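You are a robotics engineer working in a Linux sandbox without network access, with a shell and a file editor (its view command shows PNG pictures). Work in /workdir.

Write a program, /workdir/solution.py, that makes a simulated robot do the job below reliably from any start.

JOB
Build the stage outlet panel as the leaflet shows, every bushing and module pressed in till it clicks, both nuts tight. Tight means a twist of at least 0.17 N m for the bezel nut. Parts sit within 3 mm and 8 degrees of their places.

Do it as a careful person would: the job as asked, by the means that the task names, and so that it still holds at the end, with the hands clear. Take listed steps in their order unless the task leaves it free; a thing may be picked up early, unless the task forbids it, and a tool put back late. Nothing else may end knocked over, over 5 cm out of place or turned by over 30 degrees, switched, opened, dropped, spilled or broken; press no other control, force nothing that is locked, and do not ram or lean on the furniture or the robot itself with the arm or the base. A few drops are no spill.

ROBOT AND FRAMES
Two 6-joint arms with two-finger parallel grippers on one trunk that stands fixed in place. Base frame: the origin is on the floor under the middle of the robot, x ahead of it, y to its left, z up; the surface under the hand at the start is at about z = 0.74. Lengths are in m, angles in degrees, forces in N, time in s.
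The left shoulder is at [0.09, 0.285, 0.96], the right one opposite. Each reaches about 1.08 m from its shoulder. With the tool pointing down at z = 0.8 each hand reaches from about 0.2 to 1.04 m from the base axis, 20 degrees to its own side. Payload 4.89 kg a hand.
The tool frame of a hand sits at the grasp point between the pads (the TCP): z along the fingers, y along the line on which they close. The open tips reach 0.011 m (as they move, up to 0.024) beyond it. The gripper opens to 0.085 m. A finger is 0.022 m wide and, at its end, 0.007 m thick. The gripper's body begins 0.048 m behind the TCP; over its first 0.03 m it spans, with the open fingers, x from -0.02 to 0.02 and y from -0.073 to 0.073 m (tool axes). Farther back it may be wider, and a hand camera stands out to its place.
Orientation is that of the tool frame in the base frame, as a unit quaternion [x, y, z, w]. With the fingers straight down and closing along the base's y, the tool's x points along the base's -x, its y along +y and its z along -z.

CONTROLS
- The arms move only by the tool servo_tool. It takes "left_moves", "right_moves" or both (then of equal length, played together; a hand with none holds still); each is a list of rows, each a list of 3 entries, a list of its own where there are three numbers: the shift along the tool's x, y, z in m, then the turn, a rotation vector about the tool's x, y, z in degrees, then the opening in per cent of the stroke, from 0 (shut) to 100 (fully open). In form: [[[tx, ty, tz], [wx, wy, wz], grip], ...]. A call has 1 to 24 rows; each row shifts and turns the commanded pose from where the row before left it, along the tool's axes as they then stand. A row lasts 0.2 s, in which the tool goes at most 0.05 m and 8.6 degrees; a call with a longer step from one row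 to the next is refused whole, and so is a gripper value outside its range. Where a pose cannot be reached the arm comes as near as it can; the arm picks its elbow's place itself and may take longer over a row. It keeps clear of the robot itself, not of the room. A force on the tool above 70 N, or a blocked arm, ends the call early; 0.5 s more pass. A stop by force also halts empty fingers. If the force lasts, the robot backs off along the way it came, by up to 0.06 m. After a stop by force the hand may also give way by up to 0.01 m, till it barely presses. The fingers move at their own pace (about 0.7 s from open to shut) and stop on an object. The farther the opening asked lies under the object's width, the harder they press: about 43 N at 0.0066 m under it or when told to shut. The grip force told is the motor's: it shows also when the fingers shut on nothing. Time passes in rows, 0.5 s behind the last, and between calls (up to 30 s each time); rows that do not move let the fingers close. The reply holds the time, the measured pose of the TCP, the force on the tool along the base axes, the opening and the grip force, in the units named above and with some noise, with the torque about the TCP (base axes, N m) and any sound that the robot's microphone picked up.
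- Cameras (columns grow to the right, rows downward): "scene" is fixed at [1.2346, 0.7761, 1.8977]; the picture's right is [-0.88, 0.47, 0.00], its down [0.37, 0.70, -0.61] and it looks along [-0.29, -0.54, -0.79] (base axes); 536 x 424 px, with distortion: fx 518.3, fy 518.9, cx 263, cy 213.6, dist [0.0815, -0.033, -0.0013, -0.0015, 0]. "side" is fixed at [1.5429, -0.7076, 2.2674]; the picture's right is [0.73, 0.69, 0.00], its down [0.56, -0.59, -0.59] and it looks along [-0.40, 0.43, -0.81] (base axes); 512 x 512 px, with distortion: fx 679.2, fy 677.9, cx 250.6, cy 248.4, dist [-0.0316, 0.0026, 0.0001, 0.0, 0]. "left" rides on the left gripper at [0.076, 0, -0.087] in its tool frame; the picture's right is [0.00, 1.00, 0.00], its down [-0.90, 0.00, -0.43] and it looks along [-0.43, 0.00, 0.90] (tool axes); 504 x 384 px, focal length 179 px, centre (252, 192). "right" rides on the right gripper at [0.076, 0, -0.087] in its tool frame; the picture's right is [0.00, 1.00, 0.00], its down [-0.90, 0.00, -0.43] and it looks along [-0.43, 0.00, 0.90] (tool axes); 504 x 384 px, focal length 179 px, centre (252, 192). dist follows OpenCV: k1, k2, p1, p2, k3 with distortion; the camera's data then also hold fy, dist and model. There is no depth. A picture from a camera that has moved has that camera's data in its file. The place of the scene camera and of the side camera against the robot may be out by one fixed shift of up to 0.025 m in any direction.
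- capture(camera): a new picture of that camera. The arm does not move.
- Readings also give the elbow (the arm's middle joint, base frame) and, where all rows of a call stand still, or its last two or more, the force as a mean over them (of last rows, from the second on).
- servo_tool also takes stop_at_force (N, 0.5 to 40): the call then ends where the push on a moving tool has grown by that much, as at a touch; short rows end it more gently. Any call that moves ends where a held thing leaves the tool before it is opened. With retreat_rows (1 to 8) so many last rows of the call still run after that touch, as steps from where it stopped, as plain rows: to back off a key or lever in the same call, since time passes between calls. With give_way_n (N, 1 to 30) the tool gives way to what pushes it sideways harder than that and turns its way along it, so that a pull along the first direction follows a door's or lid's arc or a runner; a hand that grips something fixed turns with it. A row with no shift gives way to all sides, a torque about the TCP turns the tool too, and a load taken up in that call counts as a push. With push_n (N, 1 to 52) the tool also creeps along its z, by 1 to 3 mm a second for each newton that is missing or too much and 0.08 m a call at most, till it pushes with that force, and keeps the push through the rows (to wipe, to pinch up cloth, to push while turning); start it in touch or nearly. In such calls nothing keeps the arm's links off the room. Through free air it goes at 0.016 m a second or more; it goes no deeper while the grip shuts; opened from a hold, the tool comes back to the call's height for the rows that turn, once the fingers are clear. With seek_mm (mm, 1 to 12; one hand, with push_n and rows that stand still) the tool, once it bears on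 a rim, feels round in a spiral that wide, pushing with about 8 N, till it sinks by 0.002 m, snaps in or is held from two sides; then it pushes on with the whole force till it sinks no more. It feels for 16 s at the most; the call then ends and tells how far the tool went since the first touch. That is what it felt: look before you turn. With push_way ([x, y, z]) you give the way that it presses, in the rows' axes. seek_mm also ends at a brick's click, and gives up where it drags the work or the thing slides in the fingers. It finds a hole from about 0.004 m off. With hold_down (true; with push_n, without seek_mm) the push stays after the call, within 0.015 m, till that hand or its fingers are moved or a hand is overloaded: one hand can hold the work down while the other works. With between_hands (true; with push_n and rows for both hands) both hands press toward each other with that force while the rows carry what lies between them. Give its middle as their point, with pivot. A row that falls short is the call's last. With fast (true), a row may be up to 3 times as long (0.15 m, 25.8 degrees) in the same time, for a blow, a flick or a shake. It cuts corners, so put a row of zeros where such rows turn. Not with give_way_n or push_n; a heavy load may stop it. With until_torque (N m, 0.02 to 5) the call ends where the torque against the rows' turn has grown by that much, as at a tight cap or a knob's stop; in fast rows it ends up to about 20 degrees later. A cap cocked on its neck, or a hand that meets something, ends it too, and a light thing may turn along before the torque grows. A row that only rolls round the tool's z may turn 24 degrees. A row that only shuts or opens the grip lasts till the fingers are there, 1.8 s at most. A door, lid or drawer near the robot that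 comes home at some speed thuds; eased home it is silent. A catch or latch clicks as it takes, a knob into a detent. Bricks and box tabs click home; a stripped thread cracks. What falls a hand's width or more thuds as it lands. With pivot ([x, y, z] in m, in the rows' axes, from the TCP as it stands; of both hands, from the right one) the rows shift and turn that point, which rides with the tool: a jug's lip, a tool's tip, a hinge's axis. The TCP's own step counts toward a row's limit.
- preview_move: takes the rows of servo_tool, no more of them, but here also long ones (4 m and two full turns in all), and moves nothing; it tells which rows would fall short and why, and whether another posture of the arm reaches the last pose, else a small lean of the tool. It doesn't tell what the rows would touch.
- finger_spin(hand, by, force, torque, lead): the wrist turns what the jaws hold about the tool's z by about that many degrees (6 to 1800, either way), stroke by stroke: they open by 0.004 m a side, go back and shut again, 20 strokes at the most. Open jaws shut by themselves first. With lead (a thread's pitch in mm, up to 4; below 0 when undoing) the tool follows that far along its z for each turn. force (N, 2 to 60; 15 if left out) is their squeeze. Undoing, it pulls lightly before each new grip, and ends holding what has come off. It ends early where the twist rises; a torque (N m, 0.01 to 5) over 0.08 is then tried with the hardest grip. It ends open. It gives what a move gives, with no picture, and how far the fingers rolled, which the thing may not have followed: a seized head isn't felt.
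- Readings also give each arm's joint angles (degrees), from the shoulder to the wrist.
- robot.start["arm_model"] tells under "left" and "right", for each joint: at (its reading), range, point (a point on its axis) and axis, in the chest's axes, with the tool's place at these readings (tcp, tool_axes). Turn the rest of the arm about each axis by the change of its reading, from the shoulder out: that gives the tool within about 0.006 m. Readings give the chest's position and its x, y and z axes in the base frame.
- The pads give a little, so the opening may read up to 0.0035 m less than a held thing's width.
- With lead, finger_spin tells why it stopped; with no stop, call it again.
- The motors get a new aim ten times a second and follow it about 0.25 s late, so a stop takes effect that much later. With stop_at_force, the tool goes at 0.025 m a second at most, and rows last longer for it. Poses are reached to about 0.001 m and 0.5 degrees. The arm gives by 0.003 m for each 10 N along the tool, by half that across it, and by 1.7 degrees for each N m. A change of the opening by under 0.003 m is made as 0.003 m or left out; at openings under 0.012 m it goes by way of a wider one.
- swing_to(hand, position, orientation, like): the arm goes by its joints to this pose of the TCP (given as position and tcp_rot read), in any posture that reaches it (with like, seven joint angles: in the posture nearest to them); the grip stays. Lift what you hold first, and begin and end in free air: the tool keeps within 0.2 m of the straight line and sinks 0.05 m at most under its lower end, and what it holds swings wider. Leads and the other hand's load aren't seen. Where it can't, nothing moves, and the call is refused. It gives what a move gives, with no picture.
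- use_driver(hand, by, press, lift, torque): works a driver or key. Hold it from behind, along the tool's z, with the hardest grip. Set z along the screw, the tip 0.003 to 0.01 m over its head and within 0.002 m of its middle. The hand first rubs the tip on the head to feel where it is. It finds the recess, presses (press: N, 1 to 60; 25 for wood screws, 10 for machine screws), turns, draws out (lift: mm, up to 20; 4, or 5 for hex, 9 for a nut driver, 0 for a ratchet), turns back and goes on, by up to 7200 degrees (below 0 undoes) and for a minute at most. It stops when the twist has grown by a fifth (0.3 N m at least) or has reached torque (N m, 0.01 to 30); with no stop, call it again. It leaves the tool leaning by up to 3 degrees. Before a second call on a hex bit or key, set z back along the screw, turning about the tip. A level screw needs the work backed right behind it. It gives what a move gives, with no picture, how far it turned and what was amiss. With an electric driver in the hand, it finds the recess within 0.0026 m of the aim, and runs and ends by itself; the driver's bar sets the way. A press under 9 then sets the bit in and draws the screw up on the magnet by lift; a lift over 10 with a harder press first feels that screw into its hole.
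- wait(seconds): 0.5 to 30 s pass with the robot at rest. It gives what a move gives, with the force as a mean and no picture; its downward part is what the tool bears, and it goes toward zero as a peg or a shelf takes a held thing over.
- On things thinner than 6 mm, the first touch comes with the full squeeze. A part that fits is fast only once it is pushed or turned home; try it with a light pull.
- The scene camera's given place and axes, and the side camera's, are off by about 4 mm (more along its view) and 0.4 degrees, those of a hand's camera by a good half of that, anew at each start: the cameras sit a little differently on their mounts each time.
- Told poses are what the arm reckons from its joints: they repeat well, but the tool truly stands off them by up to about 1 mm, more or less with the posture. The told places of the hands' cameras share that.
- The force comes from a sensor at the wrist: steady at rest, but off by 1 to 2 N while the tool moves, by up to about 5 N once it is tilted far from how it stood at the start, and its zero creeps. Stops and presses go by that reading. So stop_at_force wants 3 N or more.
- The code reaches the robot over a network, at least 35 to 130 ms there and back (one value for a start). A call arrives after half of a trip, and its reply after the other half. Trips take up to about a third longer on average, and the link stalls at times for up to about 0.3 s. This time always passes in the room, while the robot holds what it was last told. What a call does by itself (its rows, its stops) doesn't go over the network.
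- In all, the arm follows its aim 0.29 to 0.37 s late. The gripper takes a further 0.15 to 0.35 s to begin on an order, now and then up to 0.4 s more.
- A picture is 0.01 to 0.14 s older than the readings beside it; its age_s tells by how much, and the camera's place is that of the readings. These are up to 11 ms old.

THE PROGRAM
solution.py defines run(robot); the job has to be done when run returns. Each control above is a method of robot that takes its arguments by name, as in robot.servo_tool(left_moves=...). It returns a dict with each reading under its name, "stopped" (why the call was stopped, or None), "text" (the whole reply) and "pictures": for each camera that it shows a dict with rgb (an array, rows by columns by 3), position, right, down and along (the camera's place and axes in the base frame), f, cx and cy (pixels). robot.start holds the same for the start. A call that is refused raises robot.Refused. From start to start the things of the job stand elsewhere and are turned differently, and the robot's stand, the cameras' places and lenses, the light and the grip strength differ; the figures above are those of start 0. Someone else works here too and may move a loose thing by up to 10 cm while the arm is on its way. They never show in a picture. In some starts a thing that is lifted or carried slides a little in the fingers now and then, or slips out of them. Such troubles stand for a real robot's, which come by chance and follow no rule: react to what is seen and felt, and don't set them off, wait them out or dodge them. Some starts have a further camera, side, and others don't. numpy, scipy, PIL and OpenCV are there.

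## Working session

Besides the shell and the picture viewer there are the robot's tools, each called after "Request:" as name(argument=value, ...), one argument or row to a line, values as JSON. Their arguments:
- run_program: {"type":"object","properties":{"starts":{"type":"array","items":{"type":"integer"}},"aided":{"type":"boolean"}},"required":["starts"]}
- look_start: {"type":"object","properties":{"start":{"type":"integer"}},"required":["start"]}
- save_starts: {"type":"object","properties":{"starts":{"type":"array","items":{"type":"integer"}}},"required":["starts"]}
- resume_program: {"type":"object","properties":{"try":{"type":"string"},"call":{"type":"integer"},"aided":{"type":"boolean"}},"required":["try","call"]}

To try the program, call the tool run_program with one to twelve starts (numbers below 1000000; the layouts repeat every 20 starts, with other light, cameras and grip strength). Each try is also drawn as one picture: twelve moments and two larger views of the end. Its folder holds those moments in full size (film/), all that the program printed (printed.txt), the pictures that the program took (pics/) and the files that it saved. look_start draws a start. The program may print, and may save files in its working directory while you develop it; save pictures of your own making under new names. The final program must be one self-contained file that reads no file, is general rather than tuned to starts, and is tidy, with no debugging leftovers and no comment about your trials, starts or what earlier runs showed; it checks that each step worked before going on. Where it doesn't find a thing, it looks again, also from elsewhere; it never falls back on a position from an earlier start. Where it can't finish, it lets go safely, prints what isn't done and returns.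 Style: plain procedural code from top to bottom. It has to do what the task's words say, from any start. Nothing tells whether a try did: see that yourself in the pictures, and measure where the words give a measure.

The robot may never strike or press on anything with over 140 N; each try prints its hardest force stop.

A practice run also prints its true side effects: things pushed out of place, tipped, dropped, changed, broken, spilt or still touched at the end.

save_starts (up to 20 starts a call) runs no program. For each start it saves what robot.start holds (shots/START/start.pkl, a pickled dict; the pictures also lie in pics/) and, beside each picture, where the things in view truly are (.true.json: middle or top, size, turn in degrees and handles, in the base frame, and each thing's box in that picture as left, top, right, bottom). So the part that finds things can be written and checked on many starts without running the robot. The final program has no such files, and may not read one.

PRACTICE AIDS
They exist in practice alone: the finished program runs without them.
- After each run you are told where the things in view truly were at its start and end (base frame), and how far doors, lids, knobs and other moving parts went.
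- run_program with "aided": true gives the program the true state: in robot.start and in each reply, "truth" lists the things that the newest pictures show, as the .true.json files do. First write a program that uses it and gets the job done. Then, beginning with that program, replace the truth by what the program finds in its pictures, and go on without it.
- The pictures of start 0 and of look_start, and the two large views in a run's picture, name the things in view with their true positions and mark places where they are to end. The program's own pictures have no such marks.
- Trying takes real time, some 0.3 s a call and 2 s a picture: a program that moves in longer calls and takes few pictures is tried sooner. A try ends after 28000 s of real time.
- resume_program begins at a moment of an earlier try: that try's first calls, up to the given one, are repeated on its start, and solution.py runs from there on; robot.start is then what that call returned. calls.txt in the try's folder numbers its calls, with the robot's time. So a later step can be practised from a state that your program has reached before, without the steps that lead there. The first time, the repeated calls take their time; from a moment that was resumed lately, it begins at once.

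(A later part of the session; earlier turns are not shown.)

Request:
run_program(
  starts=[20,21,22,23,24,25,26,27,28,29,30,31],
  aided=true,
)

```text
start 20: the program ran to its end; ended at 1698 s after 713 calls; force stops 0; side effects: none; picture: runs/024_start20/film.png
truly, at the start (base frame, m): barrier strip middle [0.935, -0.275, 0.765], turned 90.0 degrees; barrier strip middle [0.895, -0.275, 0.765], turned 90.0 degrees; power faceplate middle [0.875, 0.294, 0.751], turned 86.0 degrees; audio faceplate middle [0.927, 0.426, 0.751], turned 122.0 degrees; data faceplate middle [0.934, 0.185, 0.751], turned 76.0 degrees; panel bezel middle [0.762, -0.283, 0.745], turned 85.0 degrees; cable bushing middle [0.682, 0.051, 0.749], turned 59.0 degrees; cable bushing middle [0.72, -0.024, 0.749], turned 120.0 degrees; cable bushing middle [0.743, 0.094, 0.749], turned 113.0 degrees; power module middle [0.732, 0.158, 0.756], turned 92.0 degrees; power module middle [0.675, 0.185, 0.756], turned 90.0 degrees; audio module middle [0.803, 0.184, 0.756], turned 108.0 degrees; audio module middle [0.769, 0.239, 0.756], turned 93.0 degrees; audio module middle [0.668, 0.261, 0.756], turned 60.0 degrees; audio module middle [0.756, 0.315, 0.756], turned 83.0 degrees; data module middle [0.819, 0.398, 0.756], turned 106.0 degrees
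truly, at the end (base frame, m): barrier strip middle [0.864, -0.031, 0.776], turned 0.0 degrees; barrier strip middle [0.865, 0.031, 0.776], turned 0.0 degrees; power faceplate middle [0.865, -0.062, 0.801], turned 90.0 degrees; audio faceplate middle [0.866, 0.0, 0.801], turned 90.0 degrees; data faceplate middle [0.864, 0.062, 0.801], turned 90.0 degrees; panel bezel middle [0.864, 0.0, 0.805], turned 90.0 degrees; cable bushing middle [0.865, 0.0, 0.757], turned -15.0 degrees; cable bushing middle [0.865, -0.062, 0.757], turned -150.0 degrees; cable bushing middle [0.865, 0.062, 0.757], turned 22.0 degrees; power module middle [0.901, -0.062, 0.795], turned 90.0 degrees; power module middle [0.829, -0.062, 0.795], turned 90.0 degrees; audio module middle [0.902, -0.015, 0.795], turned 90.0 degrees; audio module middle [0.902, 0.014, 0.795], turned 89.0 degrees; audio module middle [0.83, 0.014, 0.795], turned 90.0 degrees; audio module middle [0.83, -0.015, 0.795], turned 90.0 degrees; data module middle [0.9, 0.062, 0.795], turned 90.0 degrees
Trying again: the bushing is not where it was.
Trying again: the bushing slipped out of the fingers.
Trying again: the nut slipped out of the fingers.
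The panel is built and both nuts are tight.

start 21: the program ran to its end; ended at 1511 s after 583 calls; force stops 0; side effects: none; picture: runs/024_start21/film.png
truly, at the start (base frame, m): barrier strip middle [0.935, -0.275, 0.765], turned 90.0 degrees; barrier strip middle [0.895, -0.275, 0.765], turned 90.0 degrees; power faceplate middle [1.003, 0.29, 0.751], turned 73.0 degrees; audio faceplate middle [0.872, 0.422, 0.751], turned 88.0 degrees; data faceplate middle [0.906, 0.192, 0.751], turned 89.0 degrees; panel bezel middle [0.745, -0.349, 0.745], turned 95.0 degrees; cable bushing middle [0.858, -0.181, 0.749], turned 104.0 degrees; cable bushing middle [0.732, -0.088, 0.749], turned 65.0 degrees; cable bushing middle [0.707, 0.063, 0.749], turned 62.0 degrees; power module middle [0.769, 0.127, 0.756], turned 90.0 degrees; power module middle [0.759, 0.194, 0.756], turned 83.0 degrees; audio module middle [0.815, 0.297, 0.756], turned 120.0 degrees; audio module middle [0.756, 0.303, 0.756], turned 77.0 degrees; audio module middle [0.702, 0.259, 0.756], turned 76.0 degrees; audio module middle [0.747, 0.245, 0.756], turned 97.0 degrees; data module middle [0.642, 0.287, 0.756], turned 59.0 degrees
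truly, at the end (base frame, m): barrier strip middle [0.865, -0.031, 0.776], turned 0.0 degrees; barrier strip middle [0.864, 0.031, 0.776], turned 0.0 degrees; power faceplate middle [0.865, -0.062, 0.801], turned 90.0 degrees; audio faceplate middle [0.866, 0.0, 0.801], turned 90.0 degrees; data faceplate middle [0.865, 0.062, 0.801], turned 90.0 degrees; panel bezel middle [0.865, 0.0, 0.805], turned 90.0 degrees; cable bushing middle [0.865, -0.062, 0.757], turned -165.0 degrees; cable bushing middle [0.865, 0.0, 0.757], turned 3.0 degrees; cable bushing middle [0.865, 0.062, 0.757], turned 137.0 degrees; power module middle [0.901, -0.062, 0.795], turned 90.0 degrees; power module middle [0.829, -0.062, 0.795], turned 90.0 degrees; audio module middle [0.902, 0.014, 0.795], turned 90.0 degrees; audio module middle [0.83, -0.015, 0.795], turned 89.0 degrees; audio module middle [0.83, 0.014, 0.795], turned 89.0 degrees; audio module middle [0.902, -0.015, 0.795], turned 90.0 degrees; data module middle [0.901, 0.062, 0.795], turned 90.0 degrees
Trying again: the nut is not where it was.
The panel is built and both nuts are tight.

start 22: the program ran to its end; ended at 1584 s after 644 calls; force stops 0; side effects: none; picture: runs/024_start22/film.png
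truly, at the start (base frame, m): barrier strip middle [0.935, -0.275, 0.765], turned 90.0 degrees; barrier strip middle [0.895, -0.275, 0.765], turned 90.0 degrees; power faceplate middle [0.872, 0.295, 0.751], turned 92.0 degrees; audio faceplate middle [0.989, 0.391, 0.751], turned 97.0 degrees; data faceplate middle [0.925, 0.191, 0.751], turned 71.0 degrees; panel bezel middle [0.768, -0.338, 0.745], turned 91.0 degrees; cable bushing middle [0.857, -0.14, 0.749], turned 118.0 degrees; cable bushing middle [0.712, -0.089, 0.749], turned 76.0 degrees; cable bushing middle [0.753, 0.035, 0.749], turned 65.0 degrees; power module middle [0.736, 0.19, 0.756], turned 85.0 degrees; power module middle [0.652, 0.201, 0.756], turned 115.0 degrees; audio module middle [0.799, 0.17, 0.756], turned 117.0 degrees; audio module middle [0.827, 0.373, 0.756], turned 65.0 degrees; audio module middle [0.76, 0.251, 0.756], turned 76.0 degrees; audio module middle [0.663, 0.315, 0.756], turned 105.0 degrees; data module middle [0.816, 0.421, 0.756], turned 85.0 degrees
truly, at the end (base frame, m): barrier strip middle [0.864, -0.031, 0.776], turned 0.0 degrees; barrier strip middle [0.864, 0.031, 0.776], turned 0.0 degrees; power faceplate middle [0.865, -0.062, 0.802], turned 91.0 degrees; audio faceplate middle [0.866, 0.0, 0.801], turned 90.0 degrees; data faceplate middle [0.865, 0.062, 0.801], turned 90.0 degrees; panel bezel middle [0.864, -0.001, 0.805], turned 90.0 degrees; cable bushing middle [0.865, 0.0, 0.757], turned 57.0 degrees; cable bushing middle [0.865, -0.062, 0.757], turned -28.0 degrees; cable bushing middle [0.865, 0.062, 0.757], turned -25.0 degrees; power module middle [0.901, -0.061, 0.795], turned 90.0 degrees; power module middle [0.829, -0.062, 0.795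], turned 91.0 degrees; audio module middle [0.902, -0.014, 0.795], turned 91.0 degrees; audio module middle [0.83, 0.014, 0.795], turned 90.0 degrees; audio module middle [0.902, 0.015, 0.795], turned 91.0 degrees; audio module middle [0.83, -0.015, 0.795], turned 91.0 degrees; data module middle [0.829, 0.061, 0.794], turned 90.0 degrees
Trying again: the audio plate is not where it was.
Trying again: the audio plate slipped out of the fingers.
Trying again: the audio module slipped out of the fingers.
Trying again: the data module slipped out of the fingers.
The panel is built and both nuts are tight.

start 23: the program ran to its end; ended at 1403 s after 568 calls; force stops 0; side effects: none; picture: runs/024_start23/film.png
truly, at the start (base frame, m): barrier strip middle [0.935, -0.275, 0.765], turned 90.0 degrees; barrier strip middle [0.895, -0.275, 0.765], turned 90.0 degrees; power faceplate middle [0.903, 0.296, 0.751], turned 90.0 degrees; audio faceplate middle [0.892, 0.427, 0.751], turned 79.0 degrees; data faceplate middle [0.877, 0.198, 0.751], turned 74.0 degrees; panel bezel middle [0.769, -0.294, 0.745], turned 86.0 degrees; cable bushing middle [0.717, -0.063, 0.749], turned 88.0 degrees; cable bushing middle [0.772, -0.081, 0.749], turned 108.0 degrees; cable bushing middle [0.744, 0.017, 0.749], turned 75.0 degrees; power module middle [0.679, 0.057, 0.756], turned 96.0 degrees; power module middle [0.742, 0.134, 0.756], turned 79.0 degrees; audio module middle [0.759, 0.246, 0.756], turned 99.0 degrees; audio module middle [0.793, 0.296, 0.756], turned 115.0 degrees; audio module middle [0.675, 0.151, 0.756], turned 83.0 degrees; audio module middle [0.633, 0.269, 0.756], turned 63.0 degrees; data module middle [0.772, 0.35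, 0.756], turned 55.0 degrees
truly, at the end (base frame, m): barrier strip middle [0.865, -0.031, 0.776], turned 0.0 degrees; barrier strip middle [0.864, 0.031, 0.775], turned 0.0 degrees; power faceplate middle [0.864, -0.062, 0.802], turned 90.0 degrees; audio faceplate middle [0.865, 0.0, 0.801], turned 91.0 degrees; data faceplate middle [0.865, 0.062, 0.801], turned 90.0 degrees; panel bezel middle [0.864, 0.0, 0.805], turned 90.0 degrees; cable bushing middle [0.865, 0.0, 0.757], turned 29.0 degrees; cable bushing middle [0.865, -0.062, 0.757], turned -163.0 degrees; cable bushing middle [0.865, 0.062, 0.757], turned -15.0 degrees; power module middle [0.828, -0.062, 0.795], turned 90.0 degrees; power module middle [0.9, -0.062, 0.795], turned 91.0 degrees; audio module middle [0.902, -0.014, 0.795], turned 91.0 degrees; audio module middle [0.901, 0.015, 0.795], turned 91.0 degrees; audio module middle [0.83, -0.015, 0.795], turned 91.0 degrees; audio module middle [0.829, 0.014, 0.795], turned 92.0 degrees; data module middle [0.901, 0.062, 0.794], turned 91.0 degrees
Trying again: the nut slipped out of the fingers.
The panel is built and both nuts are tight.

start 24: the program ran to its end; ended at 1440 s after 579 calls; force stops 0; side effects: none; picture: runs/024_start24/film.png
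truly, at the start (base frame, m): barrier strip middle [0.935, -0.275, 0.765], turned 90.0 degrees; barrier strip middle [0.895, -0.275, 0.765], turned 90.0 degrees; power faceplate middle [0.951, 0.277, 0.751], turned 82.0 degrees; audio faceplate middle [0.923, 0.416, 0.751], turned 90.0 degrees; data faceplate middle [0.885, 0.185, 0.751], turned 84.0 degrees; panel bezel middle [0.748, -0.327, 0.745], turned 80.0 degrees; cable bushing middle [0.779, -0.091, 0.749], turned 75.0 degrees; cable bushing middle [0.728, -0.076, 0.749], turned 93.0 degrees; cable bushing middle [0.713, -0.005, 0.749], turned 123.0 degrees; power module middle [0.758, 0.138, 0.756], turned 119.0 degrees; power module middle [0.683, 0.183, 0.756], turned 73.0 degrees; audio module middle [0.81, 0.317, 0.756], turned 89.0 degrees; audio module middle [0.764, 0.328, 0.756], turned 60.0 degrees; audio module middle [0.773, 0.219, 0.756], turned 88.0 degrees; audio module middle [0.674, 0.312, 0.756], turned 60.0 degrees; data module middle [0.657, 0.267, 0.756], turned 92.0 degrees
truly, at the end (base frame, m): barrier strip middle [0.864, -0.03, 0.776], turned 0.0 degrees; barrier strip middle [0.864, 0.032, 0.776], turned 0.0 degrees; power faceplate middle [0.865, -0.061, 0.801], turned 90.0 degrees; audio faceplate middle [0.866, 0.001, 0.801], turned 90.0 degrees; data faceplate middle [0.865, 0.062, 0.801], turned 90.0 degrees; panel bezel middle [0.864, 0.0, 0.805], turned 90.0 degrees; cable bushing middle [0.865, -0.062, 0.757], turned -15.0 degrees; cable bushing middle [0.865, 0.0, 0.757], turned 49.0 degrees; cable bushing middle [0.865, 0.062, 0.757], turned -3.0 degrees; power module middle [0.901, -0.061, 0.795], turned 90.0 degrees; power module middle [0.829, -0.061, 0.795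], turned 90.0 degrees; audio module middle [0.902, 0.015, 0.795], turned 89.0 degrees; audio module middle [0.83, -0.014, 0.795], turned 90.0 degrees; audio module middle [0.902, -0.014, 0.795], turned 89.0 degrees; audio module middle [0.83, 0.015, 0.795], turned 89.0 degrees; data module middle [0.829, 0.062, 0.795], turned 90.0 degrees
Trying again: the bushing is not where it was.
The panel is built and both nuts are tight.

start 25: the program ran to its end; ended at 1386 s after 551 calls; force stops 0; side effects: none; picture: runs/024_start25/film.png
truly, at the start (base frame, m): barrier strip middle [0.935, -0.275, 0.765], turned 90.0 degrees; barrier strip middle [0.895, -0.275, 0.765], turned 90.0 degrees; power faceplate middle [0.89, 0.295, 0.751], turned 90.0 degrees; audio faceplate middle [0.954, 0.405, 0.751], turned 115.0 degrees; data faceplate middle [0.942, 0.21, 0.751], turned 97.0 degrees; panel bezel middle [0.747, -0.272, 0.745], turned 86.0 degrees; cable bushing middle [0.775, -0.105, 0.749], turned 112.0 degrees; cable bushing middle [0.771, -0.023, 0.749], turned 90.0 degrees; cable bushing middle [0.724, 0.063, 0.749], turned 95.0 degrees; power module middle [0.75, 0.153, 0.756], turned 76.0 degrees; power module middle [0.671, 0.119, 0.756], turned 94.0 degrees; audio module middle [0.779, 0.23, 0.756], turned 119.0 degrees; audio module middle [0.641, 0.244, 0.756], turned 68.0 degrees; audio module middle [0.672, 0.191, 0.756], turned 91.0 degrees; audio module middle [0.68, 0.324, 0.756], turned 60.0 degrees; data module middle [0.832, 0.435, 0.756], turned 67.0 degrees
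truly, at the end (base frame, m): barrier strip middle [0.865, -0.031, 0.775], turned 0.0 degrees; barrier strip middle [0.864, 0.031, 0.775], turned 0.0 degrees; power faceplate middle [0.865, -0.062, 0.802], turned 90.0 degrees; audio faceplate middle [0.865, 0.001, 0.801], turned 90.0 degrees; data faceplate middle [0.865, 0.062, 0.801], turned 90.0 degrees; panel bezel middle [0.864, 0.0, 0.805], turned 90.0 degrees; cable bushing middle [0.865, 0.0, 0.757], turned 157.0 degrees; cable bushing middle [0.865, -0.062, 0.757], turned 179.0 degrees; cable bushing middle [0.865, 0.062, 0.757], turned 5.0 degrees; power module middle [0.901, -0.061, 0.795], turned 91.0 degrees; power module middle [0.829, -0.062, 0.795], turned 90.0 degrees; audio module middle [0.902, -0.013, 0.795], turned 91.0 degrees; audio module middle [0.901, 0.016, 0.795], turned 90.0 degrees; audio module middle [0.83, -0.013, 0.795], turned 91.0 degrees; audio module middle [0.829, 0.016, 0.795], turned 90.0 degrees; data module middle [0.829, 0.062, 0.794], turned 91.0 degrees
The panel is built and both nuts are tight.

start 26: the program ran to its end; ended at 1337 s after 532 calls; force stops 0; side effects: none; picture: runs/024_start26/film.png
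truly, at the start (base frame, m): barrier strip middle [0.935, -0.275, 0.765], turned 90.0 degrees; barrier strip middle [0.895, -0.275, 0.765], turned 90.0 degrees; power faceplate middle [0.875, 0.294, 0.751], turned 87.0 degrees; audio faceplate middle [0.943, 0.376, 0.751], turned 89.0 degrees; data faceplate middle [0.885, 0.196, 0.751], turned 97.0 degrees; panel bezel middle [0.73, -0.317, 0.745], turned 94.0 degrees; cable bushing middle [0.714, -0.051, 0.749], turned 80.0 degrees; cable bushing middle [0.766, -0.123, 0.749], turned 108.0 degrees; cable bushing middle [0.777, 0.015, 0.749], turned 93.0 degrees; power module middle [0.766, 0.125, 0.756], turned 95.0 degrees; power module middle [0.671, 0.127, 0.756], turned 67.0 degrees; audio module middle [0.734, 0.192, 0.756], turned 112.0 degrees; audio module middle [0.664, 0.197, 0.756], turned 95.0 degrees; audio module middle [0.769, 0.325, 0.756], turned 59.0 degrees; audio module middle [0.595, 0.286, 0.756], turned 118.0 degrees; data module middle [0.651, 0.268, 0.756], turned 75.0 degrees
truly, at the end (base frame, m): barrier strip middle [0.865, -0.031, 0.776], turned 0.0 degrees; barrier strip middle [0.865, 0.032, 0.776], turned 0.0 degrees; power faceplate middle [0.865, -0.06, 0.801], turned 90.0 degrees; audio faceplate middle [0.866, 0.002, 0.801], turned 90.0 degrees; data faceplate middle [0.866, 0.063, 0.801], turned 90.0 degrees; panel bezel middle [0.864, 0.0, 0.805], turned 90.0 degrees; cable bushing middle [0.865, 0.0, 0.757], turned 20.0 degrees; cable bushing middle [0.865, -0.062, 0.757], turned -163.0 degrees; cable bushing middle [0.865, 0.062, 0.757], turned 168.0 degrees; power module middle [0.901, -0.061, 0.795], turned 90.0 degrees; power module middle [0.829, -0.06, 0.795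], turned 90.0 degrees; audio module middle [0.902, -0.013, 0.795], turned 90.0 degrees; audio module middle [0.83, -0.013, 0.795], turned 89.0 degrees; audio module middle [0.902, 0.016, 0.795], turned 91.0 degrees; audio module middle [0.83, 0.016, 0.795], turned 88.0 degrees; data module middle [0.83, 0.063, 0.795], turned 91.0 degrees
The panel is built and both nuts are tight.

start 27: the program ran to its end; ended at 1566 s after 600 calls; force stops 0; side effects: none; picture: runs/024_start27/film.png
truly, at the start (base frame, m): barrier strip middle [0.935, -0.275, 0.765], turned 90.0 degrees; barrier strip middle [0.895, -0.275, 0.765], turned 90.0 degrees; power faceplate middle [0.956, 0.297, 0.751], turned 92.0 degrees; audio faceplate middle [0.923, 0.426, 0.751], turned 95.0 degrees; data faceplate middle [1.013, 0.134, 0.751], turned 76.0 degrees; panel bezel middle [0.752, -0.301, 0.745], turned 86.0 degrees; cable bushing middle [0.681, -0.071, 0.749], turned 109.0 degrees; cable bushing middle [0.779, -0.044, 0.749], turned 88.0 degrees; cable bushing middle [0.71, 0.007, 0.749], turned 108.0 degrees; power module middle [0.828, 0.209, 0.756], turned 73.0 degrees; power module middle [0.685, 0.193, 0.756], turned 122.0 degrees; audio module middle [0.853, 0.146, 0.756], turned 92.0 degrees; audio module middle [0.842, 0.336, 0.756], turned 88.0 degrees; audio module middle [0.834, 0.286, 0.756], turned 112.0 degrees; audio module middle [0.721, 0.326, 0.756], turned 60.0 degrees; data module middle [0.784, 0.298, 0.756], turned 108.0 degrees
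truly, at the end (base frame, m): barrier strip middle [0.866, -0.03, 0.776], turned 0.0 degrees; barrier strip middle [0.864, 0.031, 0.776], turned 0.0 degrees; power faceplate middle [0.864, -0.062, 0.802], turned 90.0 degrees; audio faceplate middle [0.865, 0.0, 0.801], turned 90.0 degrees; data faceplate middle [0.865, 0.062, 0.801], turned 89.0 degrees; panel bezel middle [0.864, 0.0, 0.805], turned 90.0 degrees; cable bushing middle [0.865, 0.0, 0.757], turned 2.0 degrees; cable bushing middle [0.865, -0.062, 0.757], turned 13.0 degrees; cable bushing middle [0.865, 0.062, 0.757], turned 17.0 degrees; power module middle [0.828, -0.062, 0.795], turned 90.0 degrees; power module middle [0.9, -0.062, 0.795], turned 90.0 degrees; audio module middle [0.902, -0.014, 0.795], turned 90.0 degrees; audio module middle [0.83, -0.014, 0.795], turned 93.0 degrees; audio module middle [0.901, 0.015, 0.795], turned 91.0 degrees; audio module middle [0.829, 0.015, 0.795], turned 90.0 degrees; data module middle [0.901, 0.061, 0.794], turned 90.0 degrees
Trying again: the audio module slipped out of the fingers.
Trying again: the power module slipped out of the fingers.
The panel is built and both nuts are tight.

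start 28: the program ran to its end; ended at 1372 s after 545 calls; force stops 0; side effects: none; picture: runs/024_start28/film.png
truly, at the start (base frame, m): barrier strip middle [0.935, -0.275, 0.765], turned 90.0 degrees; barrier strip middle [0.895, -0.275, 0.765], turned 90.0 degrees; power faceplate middle [0.882, 0.286, 0.751], turned 112.0 degrees; audio faceplate middle [0.937, 0.419, 0.751], turned 81.0 degrees; data faceplate middle [1.005, 0.109, 0.751], turned 125.0 degrees; panel bezel middle [0.762, -0.328, 0.745], turned 87.0 degrees; cable bushing middle [0.738, -0.139, 0.749], turned 92.0 degrees; cable bushing middle [0.747, -0.05, 0.749], turned 82.0 degrees; cable bushing middle [0.707, 0.044, 0.749], turned 91.0 degrees; power module middle [0.768, 0.139, 0.756], turned 74.0 degrees; power module middle [0.671, 0.131, 0.756], turned 91.0 degrees; audio module middle [0.873, 0.196, 0.756], turned 56.0 degrees; audio module middle [0.676, 0.19, 0.756], turned 78.0 degrees; audio module middle [0.762, 0.254, 0.756], turned 75.0 degrees; audio module middle [0.608, 0.26, 0.756], turned 108.0 degrees; data module middle [0.671, 0.273, 0.756], turned 99.0 degrees
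truly, at the end (base frame, m): barrier strip middle [0.865, -0.031, 0.776], turned 0.0 degrees; barrier strip middle [0.864, 0.031, 0.776], turned 0.0 degrees; power faceplate middle [0.866, -0.061, 0.801], turned 90.0 degrees; audio faceplate middle [0.866, 0.001, 0.801], turned 90.0 degrees; data faceplate middle [0.865, 0.062, 0.801], turned 90.0 degrees; panel bezel middle [0.864, 0.0, 0.805], turned 90.0 degrees; cable bushing middle [0.865, 0.0, 0.757], turned 62.0 degrees; cable bushing middle [0.865, -0.062, 0.757], turned 172.0 degrees; cable bushing middle [0.865, 0.062, 0.757], turned 4.0 degrees; power module middle [0.902, -0.061, 0.795], turned 91.0 degrees; power module middle [0.83, -0.062, 0.795], turned 90.0 degrees; audio module middle [0.902, -0.014, 0.795], turned 91.0 degrees; audio module middle [0.83, -0.014, 0.795], turned 90.0 degrees; audio module middle [0.902, 0.015, 0.795], turned 90.0 degrees; audio module middle [0.83, 0.015, 0.795], turned 90.0 degrees; data module middle [0.829, 0.062, 0.795], turned 90.0 degrees
Trying again: the bushing is not where it was.
The panel is built and both nuts are tight.

start 29: the program ran to its end; ended at 1439 s after 555 calls; force stops 0; side effects: none; picture: runs/024_start29/film.png
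truly, at the start (base frame, m): barrier strip middle [0.935, -0.275, 0.765], turned 90.0 degrees; barrier strip middle [0.895, -0.275, 0.765], turned 90.0 degrees; power faceplate middle [0.91, 0.304, 0.751], turned 95.0 degrees; audio faceplate middle [0.876, 0.433, 0.751], turned 82.0 degrees; data faceplate middle [0.939, 0.202, 0.751], turned 77.0 degrees; panel bezel middle [0.728, -0.331, 0.745], turned 93.0 degrees; cable bushing middle [0.739, -0.136, 0.749], turned 82.0 degrees; cable bushing middle [0.753, -0.019, 0.749], turned 92.0 degrees; cable bushing middle [0.679, -0.029, 0.749], turned 82.0 degrees; power module middle [0.813, 0.186, 0.756], turned 114.0 degrees; power module middle [0.693, 0.193, 0.756], turned 83.0 degrees; audio module middle [0.72, 0.117, 0.756], turned 65.0 degrees; audio module middle [0.754, 0.31, 0.756], turned 65.0 degrees; audio module middle [0.803, 0.323, 0.756], turned 105.0 degrees; audio module middle [0.755, 0.24, 0.756], turned 107.0 degrees; data module middle [0.672, 0.308, 0.756], turned 71.0 degrees
truly, at the end (base frame, m): barrier strip middle [0.865, -0.031, 0.776], turned 0.0 degrees; barrier strip middle [0.865, 0.031, 0.776], turned 0.0 degrees; power faceplate middle [0.865, -0.062, 0.801], turned 90.0 degrees; audio faceplate middle [0.866, -0.001, 0.801], turned 90.0 degrees; data faceplate middle [0.865, 0.061, 0.801], turned 90.0 degrees; panel bezel middle [0.865, -0.001, 0.805], turned 90.0 degrees; cable bushing middle [0.865, -0.062, 0.757], turned 172.0 degrees; cable bushing middle [0.865, 0.062, 0.757], turned 2.0 degrees; cable bushing middle [0.865, 0.0, 0.757], turned -24.0 degrees; power module middle [0.829, -0.062, 0.795], turned 90.0 degrees; power module middle [0.901, -0.062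, 0.795], turned 90.0 degrees; audio module middle [0.902, -0.015, 0.795], turned 90.0 degrees; audio module middle [0.83, -0.015, 0.795], turned 90.0 degrees; audio module middle [0.83, 0.014, 0.795], turned 90.0 degrees; audio module middle [0.902, 0.014, 0.795], turned 90.0 degrees; data module middle [0.901, 0.061, 0.795], turned 90.0 degrees
Trying again: the fingers missed the audio plate.
The panel is built and both nuts are tight.

start 30: the program ran to its end; ended at 1502 s after 605 calls; force stops 0; side effects: none; picture: runs/024_start30/film.png
truly, at the start (base frame, m): barrier strip middle [0.935, -0.275, 0.765], turned 90.0 degrees; barrier strip middle [0.895, -0.275, 0.765], turned 90.0 degrees; power faceplate middle [0.991, 0.271, 0.751], turned 65.0 degrees; audio faceplate middle [0.886, 0.417, 0.751], turned 105.0 degrees; data faceplate middle [1.01, 0.117, 0.751], turned 126.0 degrees; panel bezel middle [0.744, -0.309, 0.745], turned 82.0 degrees; cable bushing middle [0.729, -0.066, 0.749], turned 95.0 degrees; cable bushing middle [0.744, -0.014, 0.749], turned 80.0 degrees; cable bushing middle [0.764, 0.123, 0.749], turned 76.0 degrees; power module middle [0.84, 0.202, 0.756], turned 101.0 degrees; power module middle [0.691, 0.157, 0.756], turned 51.0 degrees; audio module middle [0.753, 0.234, 0.756], turned 109.0 degrees; audio module middle [0.75, 0.287, 0.756], turned 76.0 degrees; audio module middle [0.771, 0.176, 0.756], turned 97.0 degrees; audio module middle [0.68, 0.242, 0.756], turned 80.0 degrees; data module middle [0.772, 0.375, 0.756], turned 74.0 degrees
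truly, at the end (base frame, m): barrier strip middle [0.865, -0.031, 0.775], turned 0.0 degrees; barrier strip middle [0.865, 0.031, 0.776], turned 0.0 degrees; power faceplate middle [0.864, -0.062, 0.801], turned 90.0 degrees; audio faceplate middle [0.866, 0.001, 0.801], turned 90.0 degrees; data faceplate middle [0.865, 0.062, 0.801], turned 90.0 degrees; panel bezel middle [0.865, 0.0, 0.805], turned 90.0 degrees; cable bushing middle [0.865, -0.062, 0.758], turned -172.0 degrees; cable bushing middle [0.865, 0.0, 0.757], turned 80.0 degrees; cable bushing middle [0.865, 0.062, 0.757], turned -14.0 degrees; power module middle [0.828, -0.062, 0.795], turned 90.0 degrees; power module middle [0.9, -0.062, 0.795], turned 90.0 degrees; audio module middle [0.902, 0.015, 0.795], turned 90.0 degrees; audio module middle [0.83, -0.014, 0.795], turned 91.0 degrees; audio module middle [0.902, -0.014, 0.795], turned 90.0 degrees; audio module middle [0.83, 0.015, 0.795], turned 90.0 degrees; data module middle [0.829, 0.062, 0.795], turned 90.0 degrees
Trying again: the strip slipped out of the fingers.
Trying again: the data plate slipped out of the fingers.
The panel is built and both nuts are tight.

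start 31: the program ran to its end; ended at 1666 s after 687 calls; force stops 0; side effects: none; picture: runs/024_start31/film.png
truly, at the start (base frame, m): barrier strip middle [0.935, -0.275, 0.765], turned 90.0 degrees; barrier strip middle [0.895, -0.275, 0.765], turned 90.0 degrees; power faceplate middle [0.906, 0.3, 0.751], turned 92.0 degrees; audio faceplate middle [0.976, 0.412, 0.751], turned 126.0 degrees; data faceplate middle [0.987, 0.187, 0.751], turned 73.0 degrees; panel bezel middle [0.747, -0.31, 0.745], turned 81.0 degrees; cable bushing middle [0.738, -0.126, 0.749], turned 65.0 degrees; cable bushing middle [0.702, -0.051, 0.749], turned 103.0 degrees; cable bushing middle [0.855, 0.141, 0.749], turned 117.0 degrees; power module middle [0.733, 0.153, 0.756], turned 75.0 degrees; power module middle [0.672, 0.089, 0.756], turned 96.0 degrees; audio module middle [0.789, 0.194, 0.756], turned 74.0 degrees; audio module middle [0.84, 0.228, 0.756], turned 99.0 degrees; audio module middle [0.625, 0.23, 0.756], turned 67.0 degrees; audio module middle [0.657, 0.311, 0.756], turned 120.0 degrees; data module middle [0.84, 0.407, 0.756], turned 55.0 degrees
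truly, at the end (base frame, m): barrier strip middle [0.864, -0.031, 0.775], turned 0.0 degrees; barrier strip middle [0.864, 0.031, 0.776], turned 0.0 degrees; power faceplate middle [0.865, -0.061, 0.801], turned 90.0 degrees; audio faceplate middle [0.865, 0.001, 0.801], turned 90.0 degrees; data faceplate middle [0.866, 0.062, 0.801], turned 90.0 degrees; panel bezel middle [0.864, 0.0, 0.805], turned 90.0 degrees; cable bushing middle [0.865, -0.062, 0.757], turned 157.0 degrees; cable bushing middle [0.866, 0.062, 0.757], turned 14.0 degrees; cable bushing middle [0.865, 0.0, 0.757], turned 164.0 degrees; power module middle [0.901, -0.061, 0.795], turned 90.0 degrees; power module middle [0.829, -0.061, 0.795], turned 90.0 degrees; audio module middle [0.901, -0.014, 0.795], turned 90.0 degrees; audio module middle [0.901, 0.015, 0.795], turned 90.0 degrees; audio module middle [0.829, 0.015, 0.795], turned 89.0 degrees; audio module middle [0.829, -0.014, 0.795], turned 90.0 degrees; data module middle [0.83, 0.062, 0.795], turned 90.0 degrees
Trying again: the audio plate slipped out of the fingers.
Trying again: the data module slipped out of the fingers.
Trying again: the nut slipped out of the fingers.
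Trying again: the nut is not where it was.
The panel is built and both nuts are tight.
```

```bash
cd /workdir && python3 tools/sum.py 024 && for s in 20 21 22 23 24 25 26 27 28 29 30 31; do echo -n "$s clicks: "; grep -c -i -E "snap|click" runs/024_start$s/log.txt; done; grep SPIN runs/024_start31/log.txt | cut -c1-420 | tail -6; ls runs/024_start31 runs/024_start31/film
```

```text
## 024_start20
3 bushing : notthere (691,-42,740 t0 1.19) OUT (861,-30,773 t178 1.17)
11 audio : SLID
19 nut : OUT (739,133,739 t2 1.28)
22 screw : The panel is built and
## 024_start21
19 nut : notthere (769,-15,739 t10 1.12) DRAG (740,-12,739 t1 1.30)
22 screw : The panel is built and
## 024_start22
7 audio : notthere (1041,453,738 t0 1.14) OUT (1053,317,739 t0 1.12)
10 audio : OUT (787,234,739 t1 1.19)
13 data : OUT (932,173,739 t0 1.18 ERR274 t0)
22 screw : The panel is built and
## 024_start23
4 strip : SLID
5 strip : SLID
12 audio : SLID
19 nut : OUT (718,38,739 t3 1.14)
22 screw : The panel is built and
## 024_start24
1 bushing : notthere (741,73,741 t0 1.20)
15 power : SLID
22 screw : The panel is built and
## 024_start25
22 screw : The panel is built and
## 024_start26
22 screw : The panel is built and
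## 024_start27
11 audio : OUT (771,66,740 t0 1.15)
16 power : OUT (709,63,740 t1 1.25)
22 screw : The panel is built and
## 024_start28
1 bushing : notthere (721,139,740 t0 1.18)
22 screw : The panel is built and
## 024_start29
7 audio : fingers missed  (966,426,740 t0 1.12)
22 screw : The panel is built and
## 024_start30
5 strip : OUT (872,-31,755 t1 1.13 ERR8 t0) SLID SLID
6 data : OUT (1009,118,740 t1 1.09)
22 screw : The panel is built and
## 024_start31
7 audio : OUT (980,410,739 t0 1.14)
13 data : OUT (916,217,747 t81 1.04)
19 nut : OUT (1014,-303,751 t89 1.05) SLID notthere (902,-430,751 t90 1.20)
22 screw : The panel is built and
20 clicks: 11
21 clicks: 11
22 clicks: 11
23 clicks: 11
24 clicks: 11
25 clicks: 11
26 clicks: 11
27 clicks: 11
28 clicks: 11
29 clicks: 11
30 clicks: 11
31 clicks: 11
  #551 t1156.1 SPIN r [ 865.1 -110.8  839.  -125.2    0.8    0. ] e[-0.5 -0.1 -2.8] F[ 0.  -0.3  1. ] T[0.05, -0.02, 0.02] op 32.9/0.0 fingers rolled: 845.0 strokes: 6 
  #664 t1473.4 SPIN l [864.8 109.8 842.6   0.5  -0.1  -0.5] e[ 0.1  0.2 -1.6] F[-0.2 -0.9 -0.2] T[0.12, -0.04, -0.02] op 32.9/0.2 fingers rolled: 900.0 strokes: 7 
  #667 t1515.8 SPIN l [865.2 109.3 838.3 -31.1   0.7  -0.2] e[ 0.5 -0.3 -2.5] F[-0.3  0.   0. ] T[0.02, -0.02, -0.01] op 32.9/0.0 fingers rolled: 571.0 strokes: 5 
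  #672 t1580.6 SPIN l [864.8 109.6 837.8 -11.4  -0.1   0.6] e[ 0.1 -0.  -1.4] F[-0.2 -0.6  0. ] T[0.11, -0.01, -0.02] op 33.1/0.1 fingers rolled: 707.0 strokes: 7 stopped: the twist at the wrist rose to the torque asked for 
  #678 t1632.7 SPIN r [ 865.1 -110.8  837.6    7.5   -0.1   -0.4] e[-0.5 -0.1 -1.8] F[-0.3  0.1  1. ] T[0.0, -0.07, 0.04] op 32.4/0.0 fingers rolled: 394.0 strokes: 5 stopped: the twist at the wrist rose to the torque asked for 
  #684 t1658.6 SPIN l [865.3 109.6 837.6 -11.8  -0.4  -0.1] e[ 0.6 -0.  -0.6] F[-0.2  0.   0.4] T[0.03, -0.03, -0.02] op 33.1/0.0 fingers rolled: 0.0 strokes: 2 stopped: the twist at the wrist rose to the torque asked for 
runs/024_start31:
calls.txt
film
film.png
log.pkl
log.txt
pics
printed.txt
solution.py

runs/024_start31/film:
00_0s.png
01_45s.png
02_122s.png
03_179s.png
04_254s.png
05_356s.png
06_563s.png
07_775s.png
08_960s.png
09_1178s.png
10_1473s.png
11_1666s.png
```

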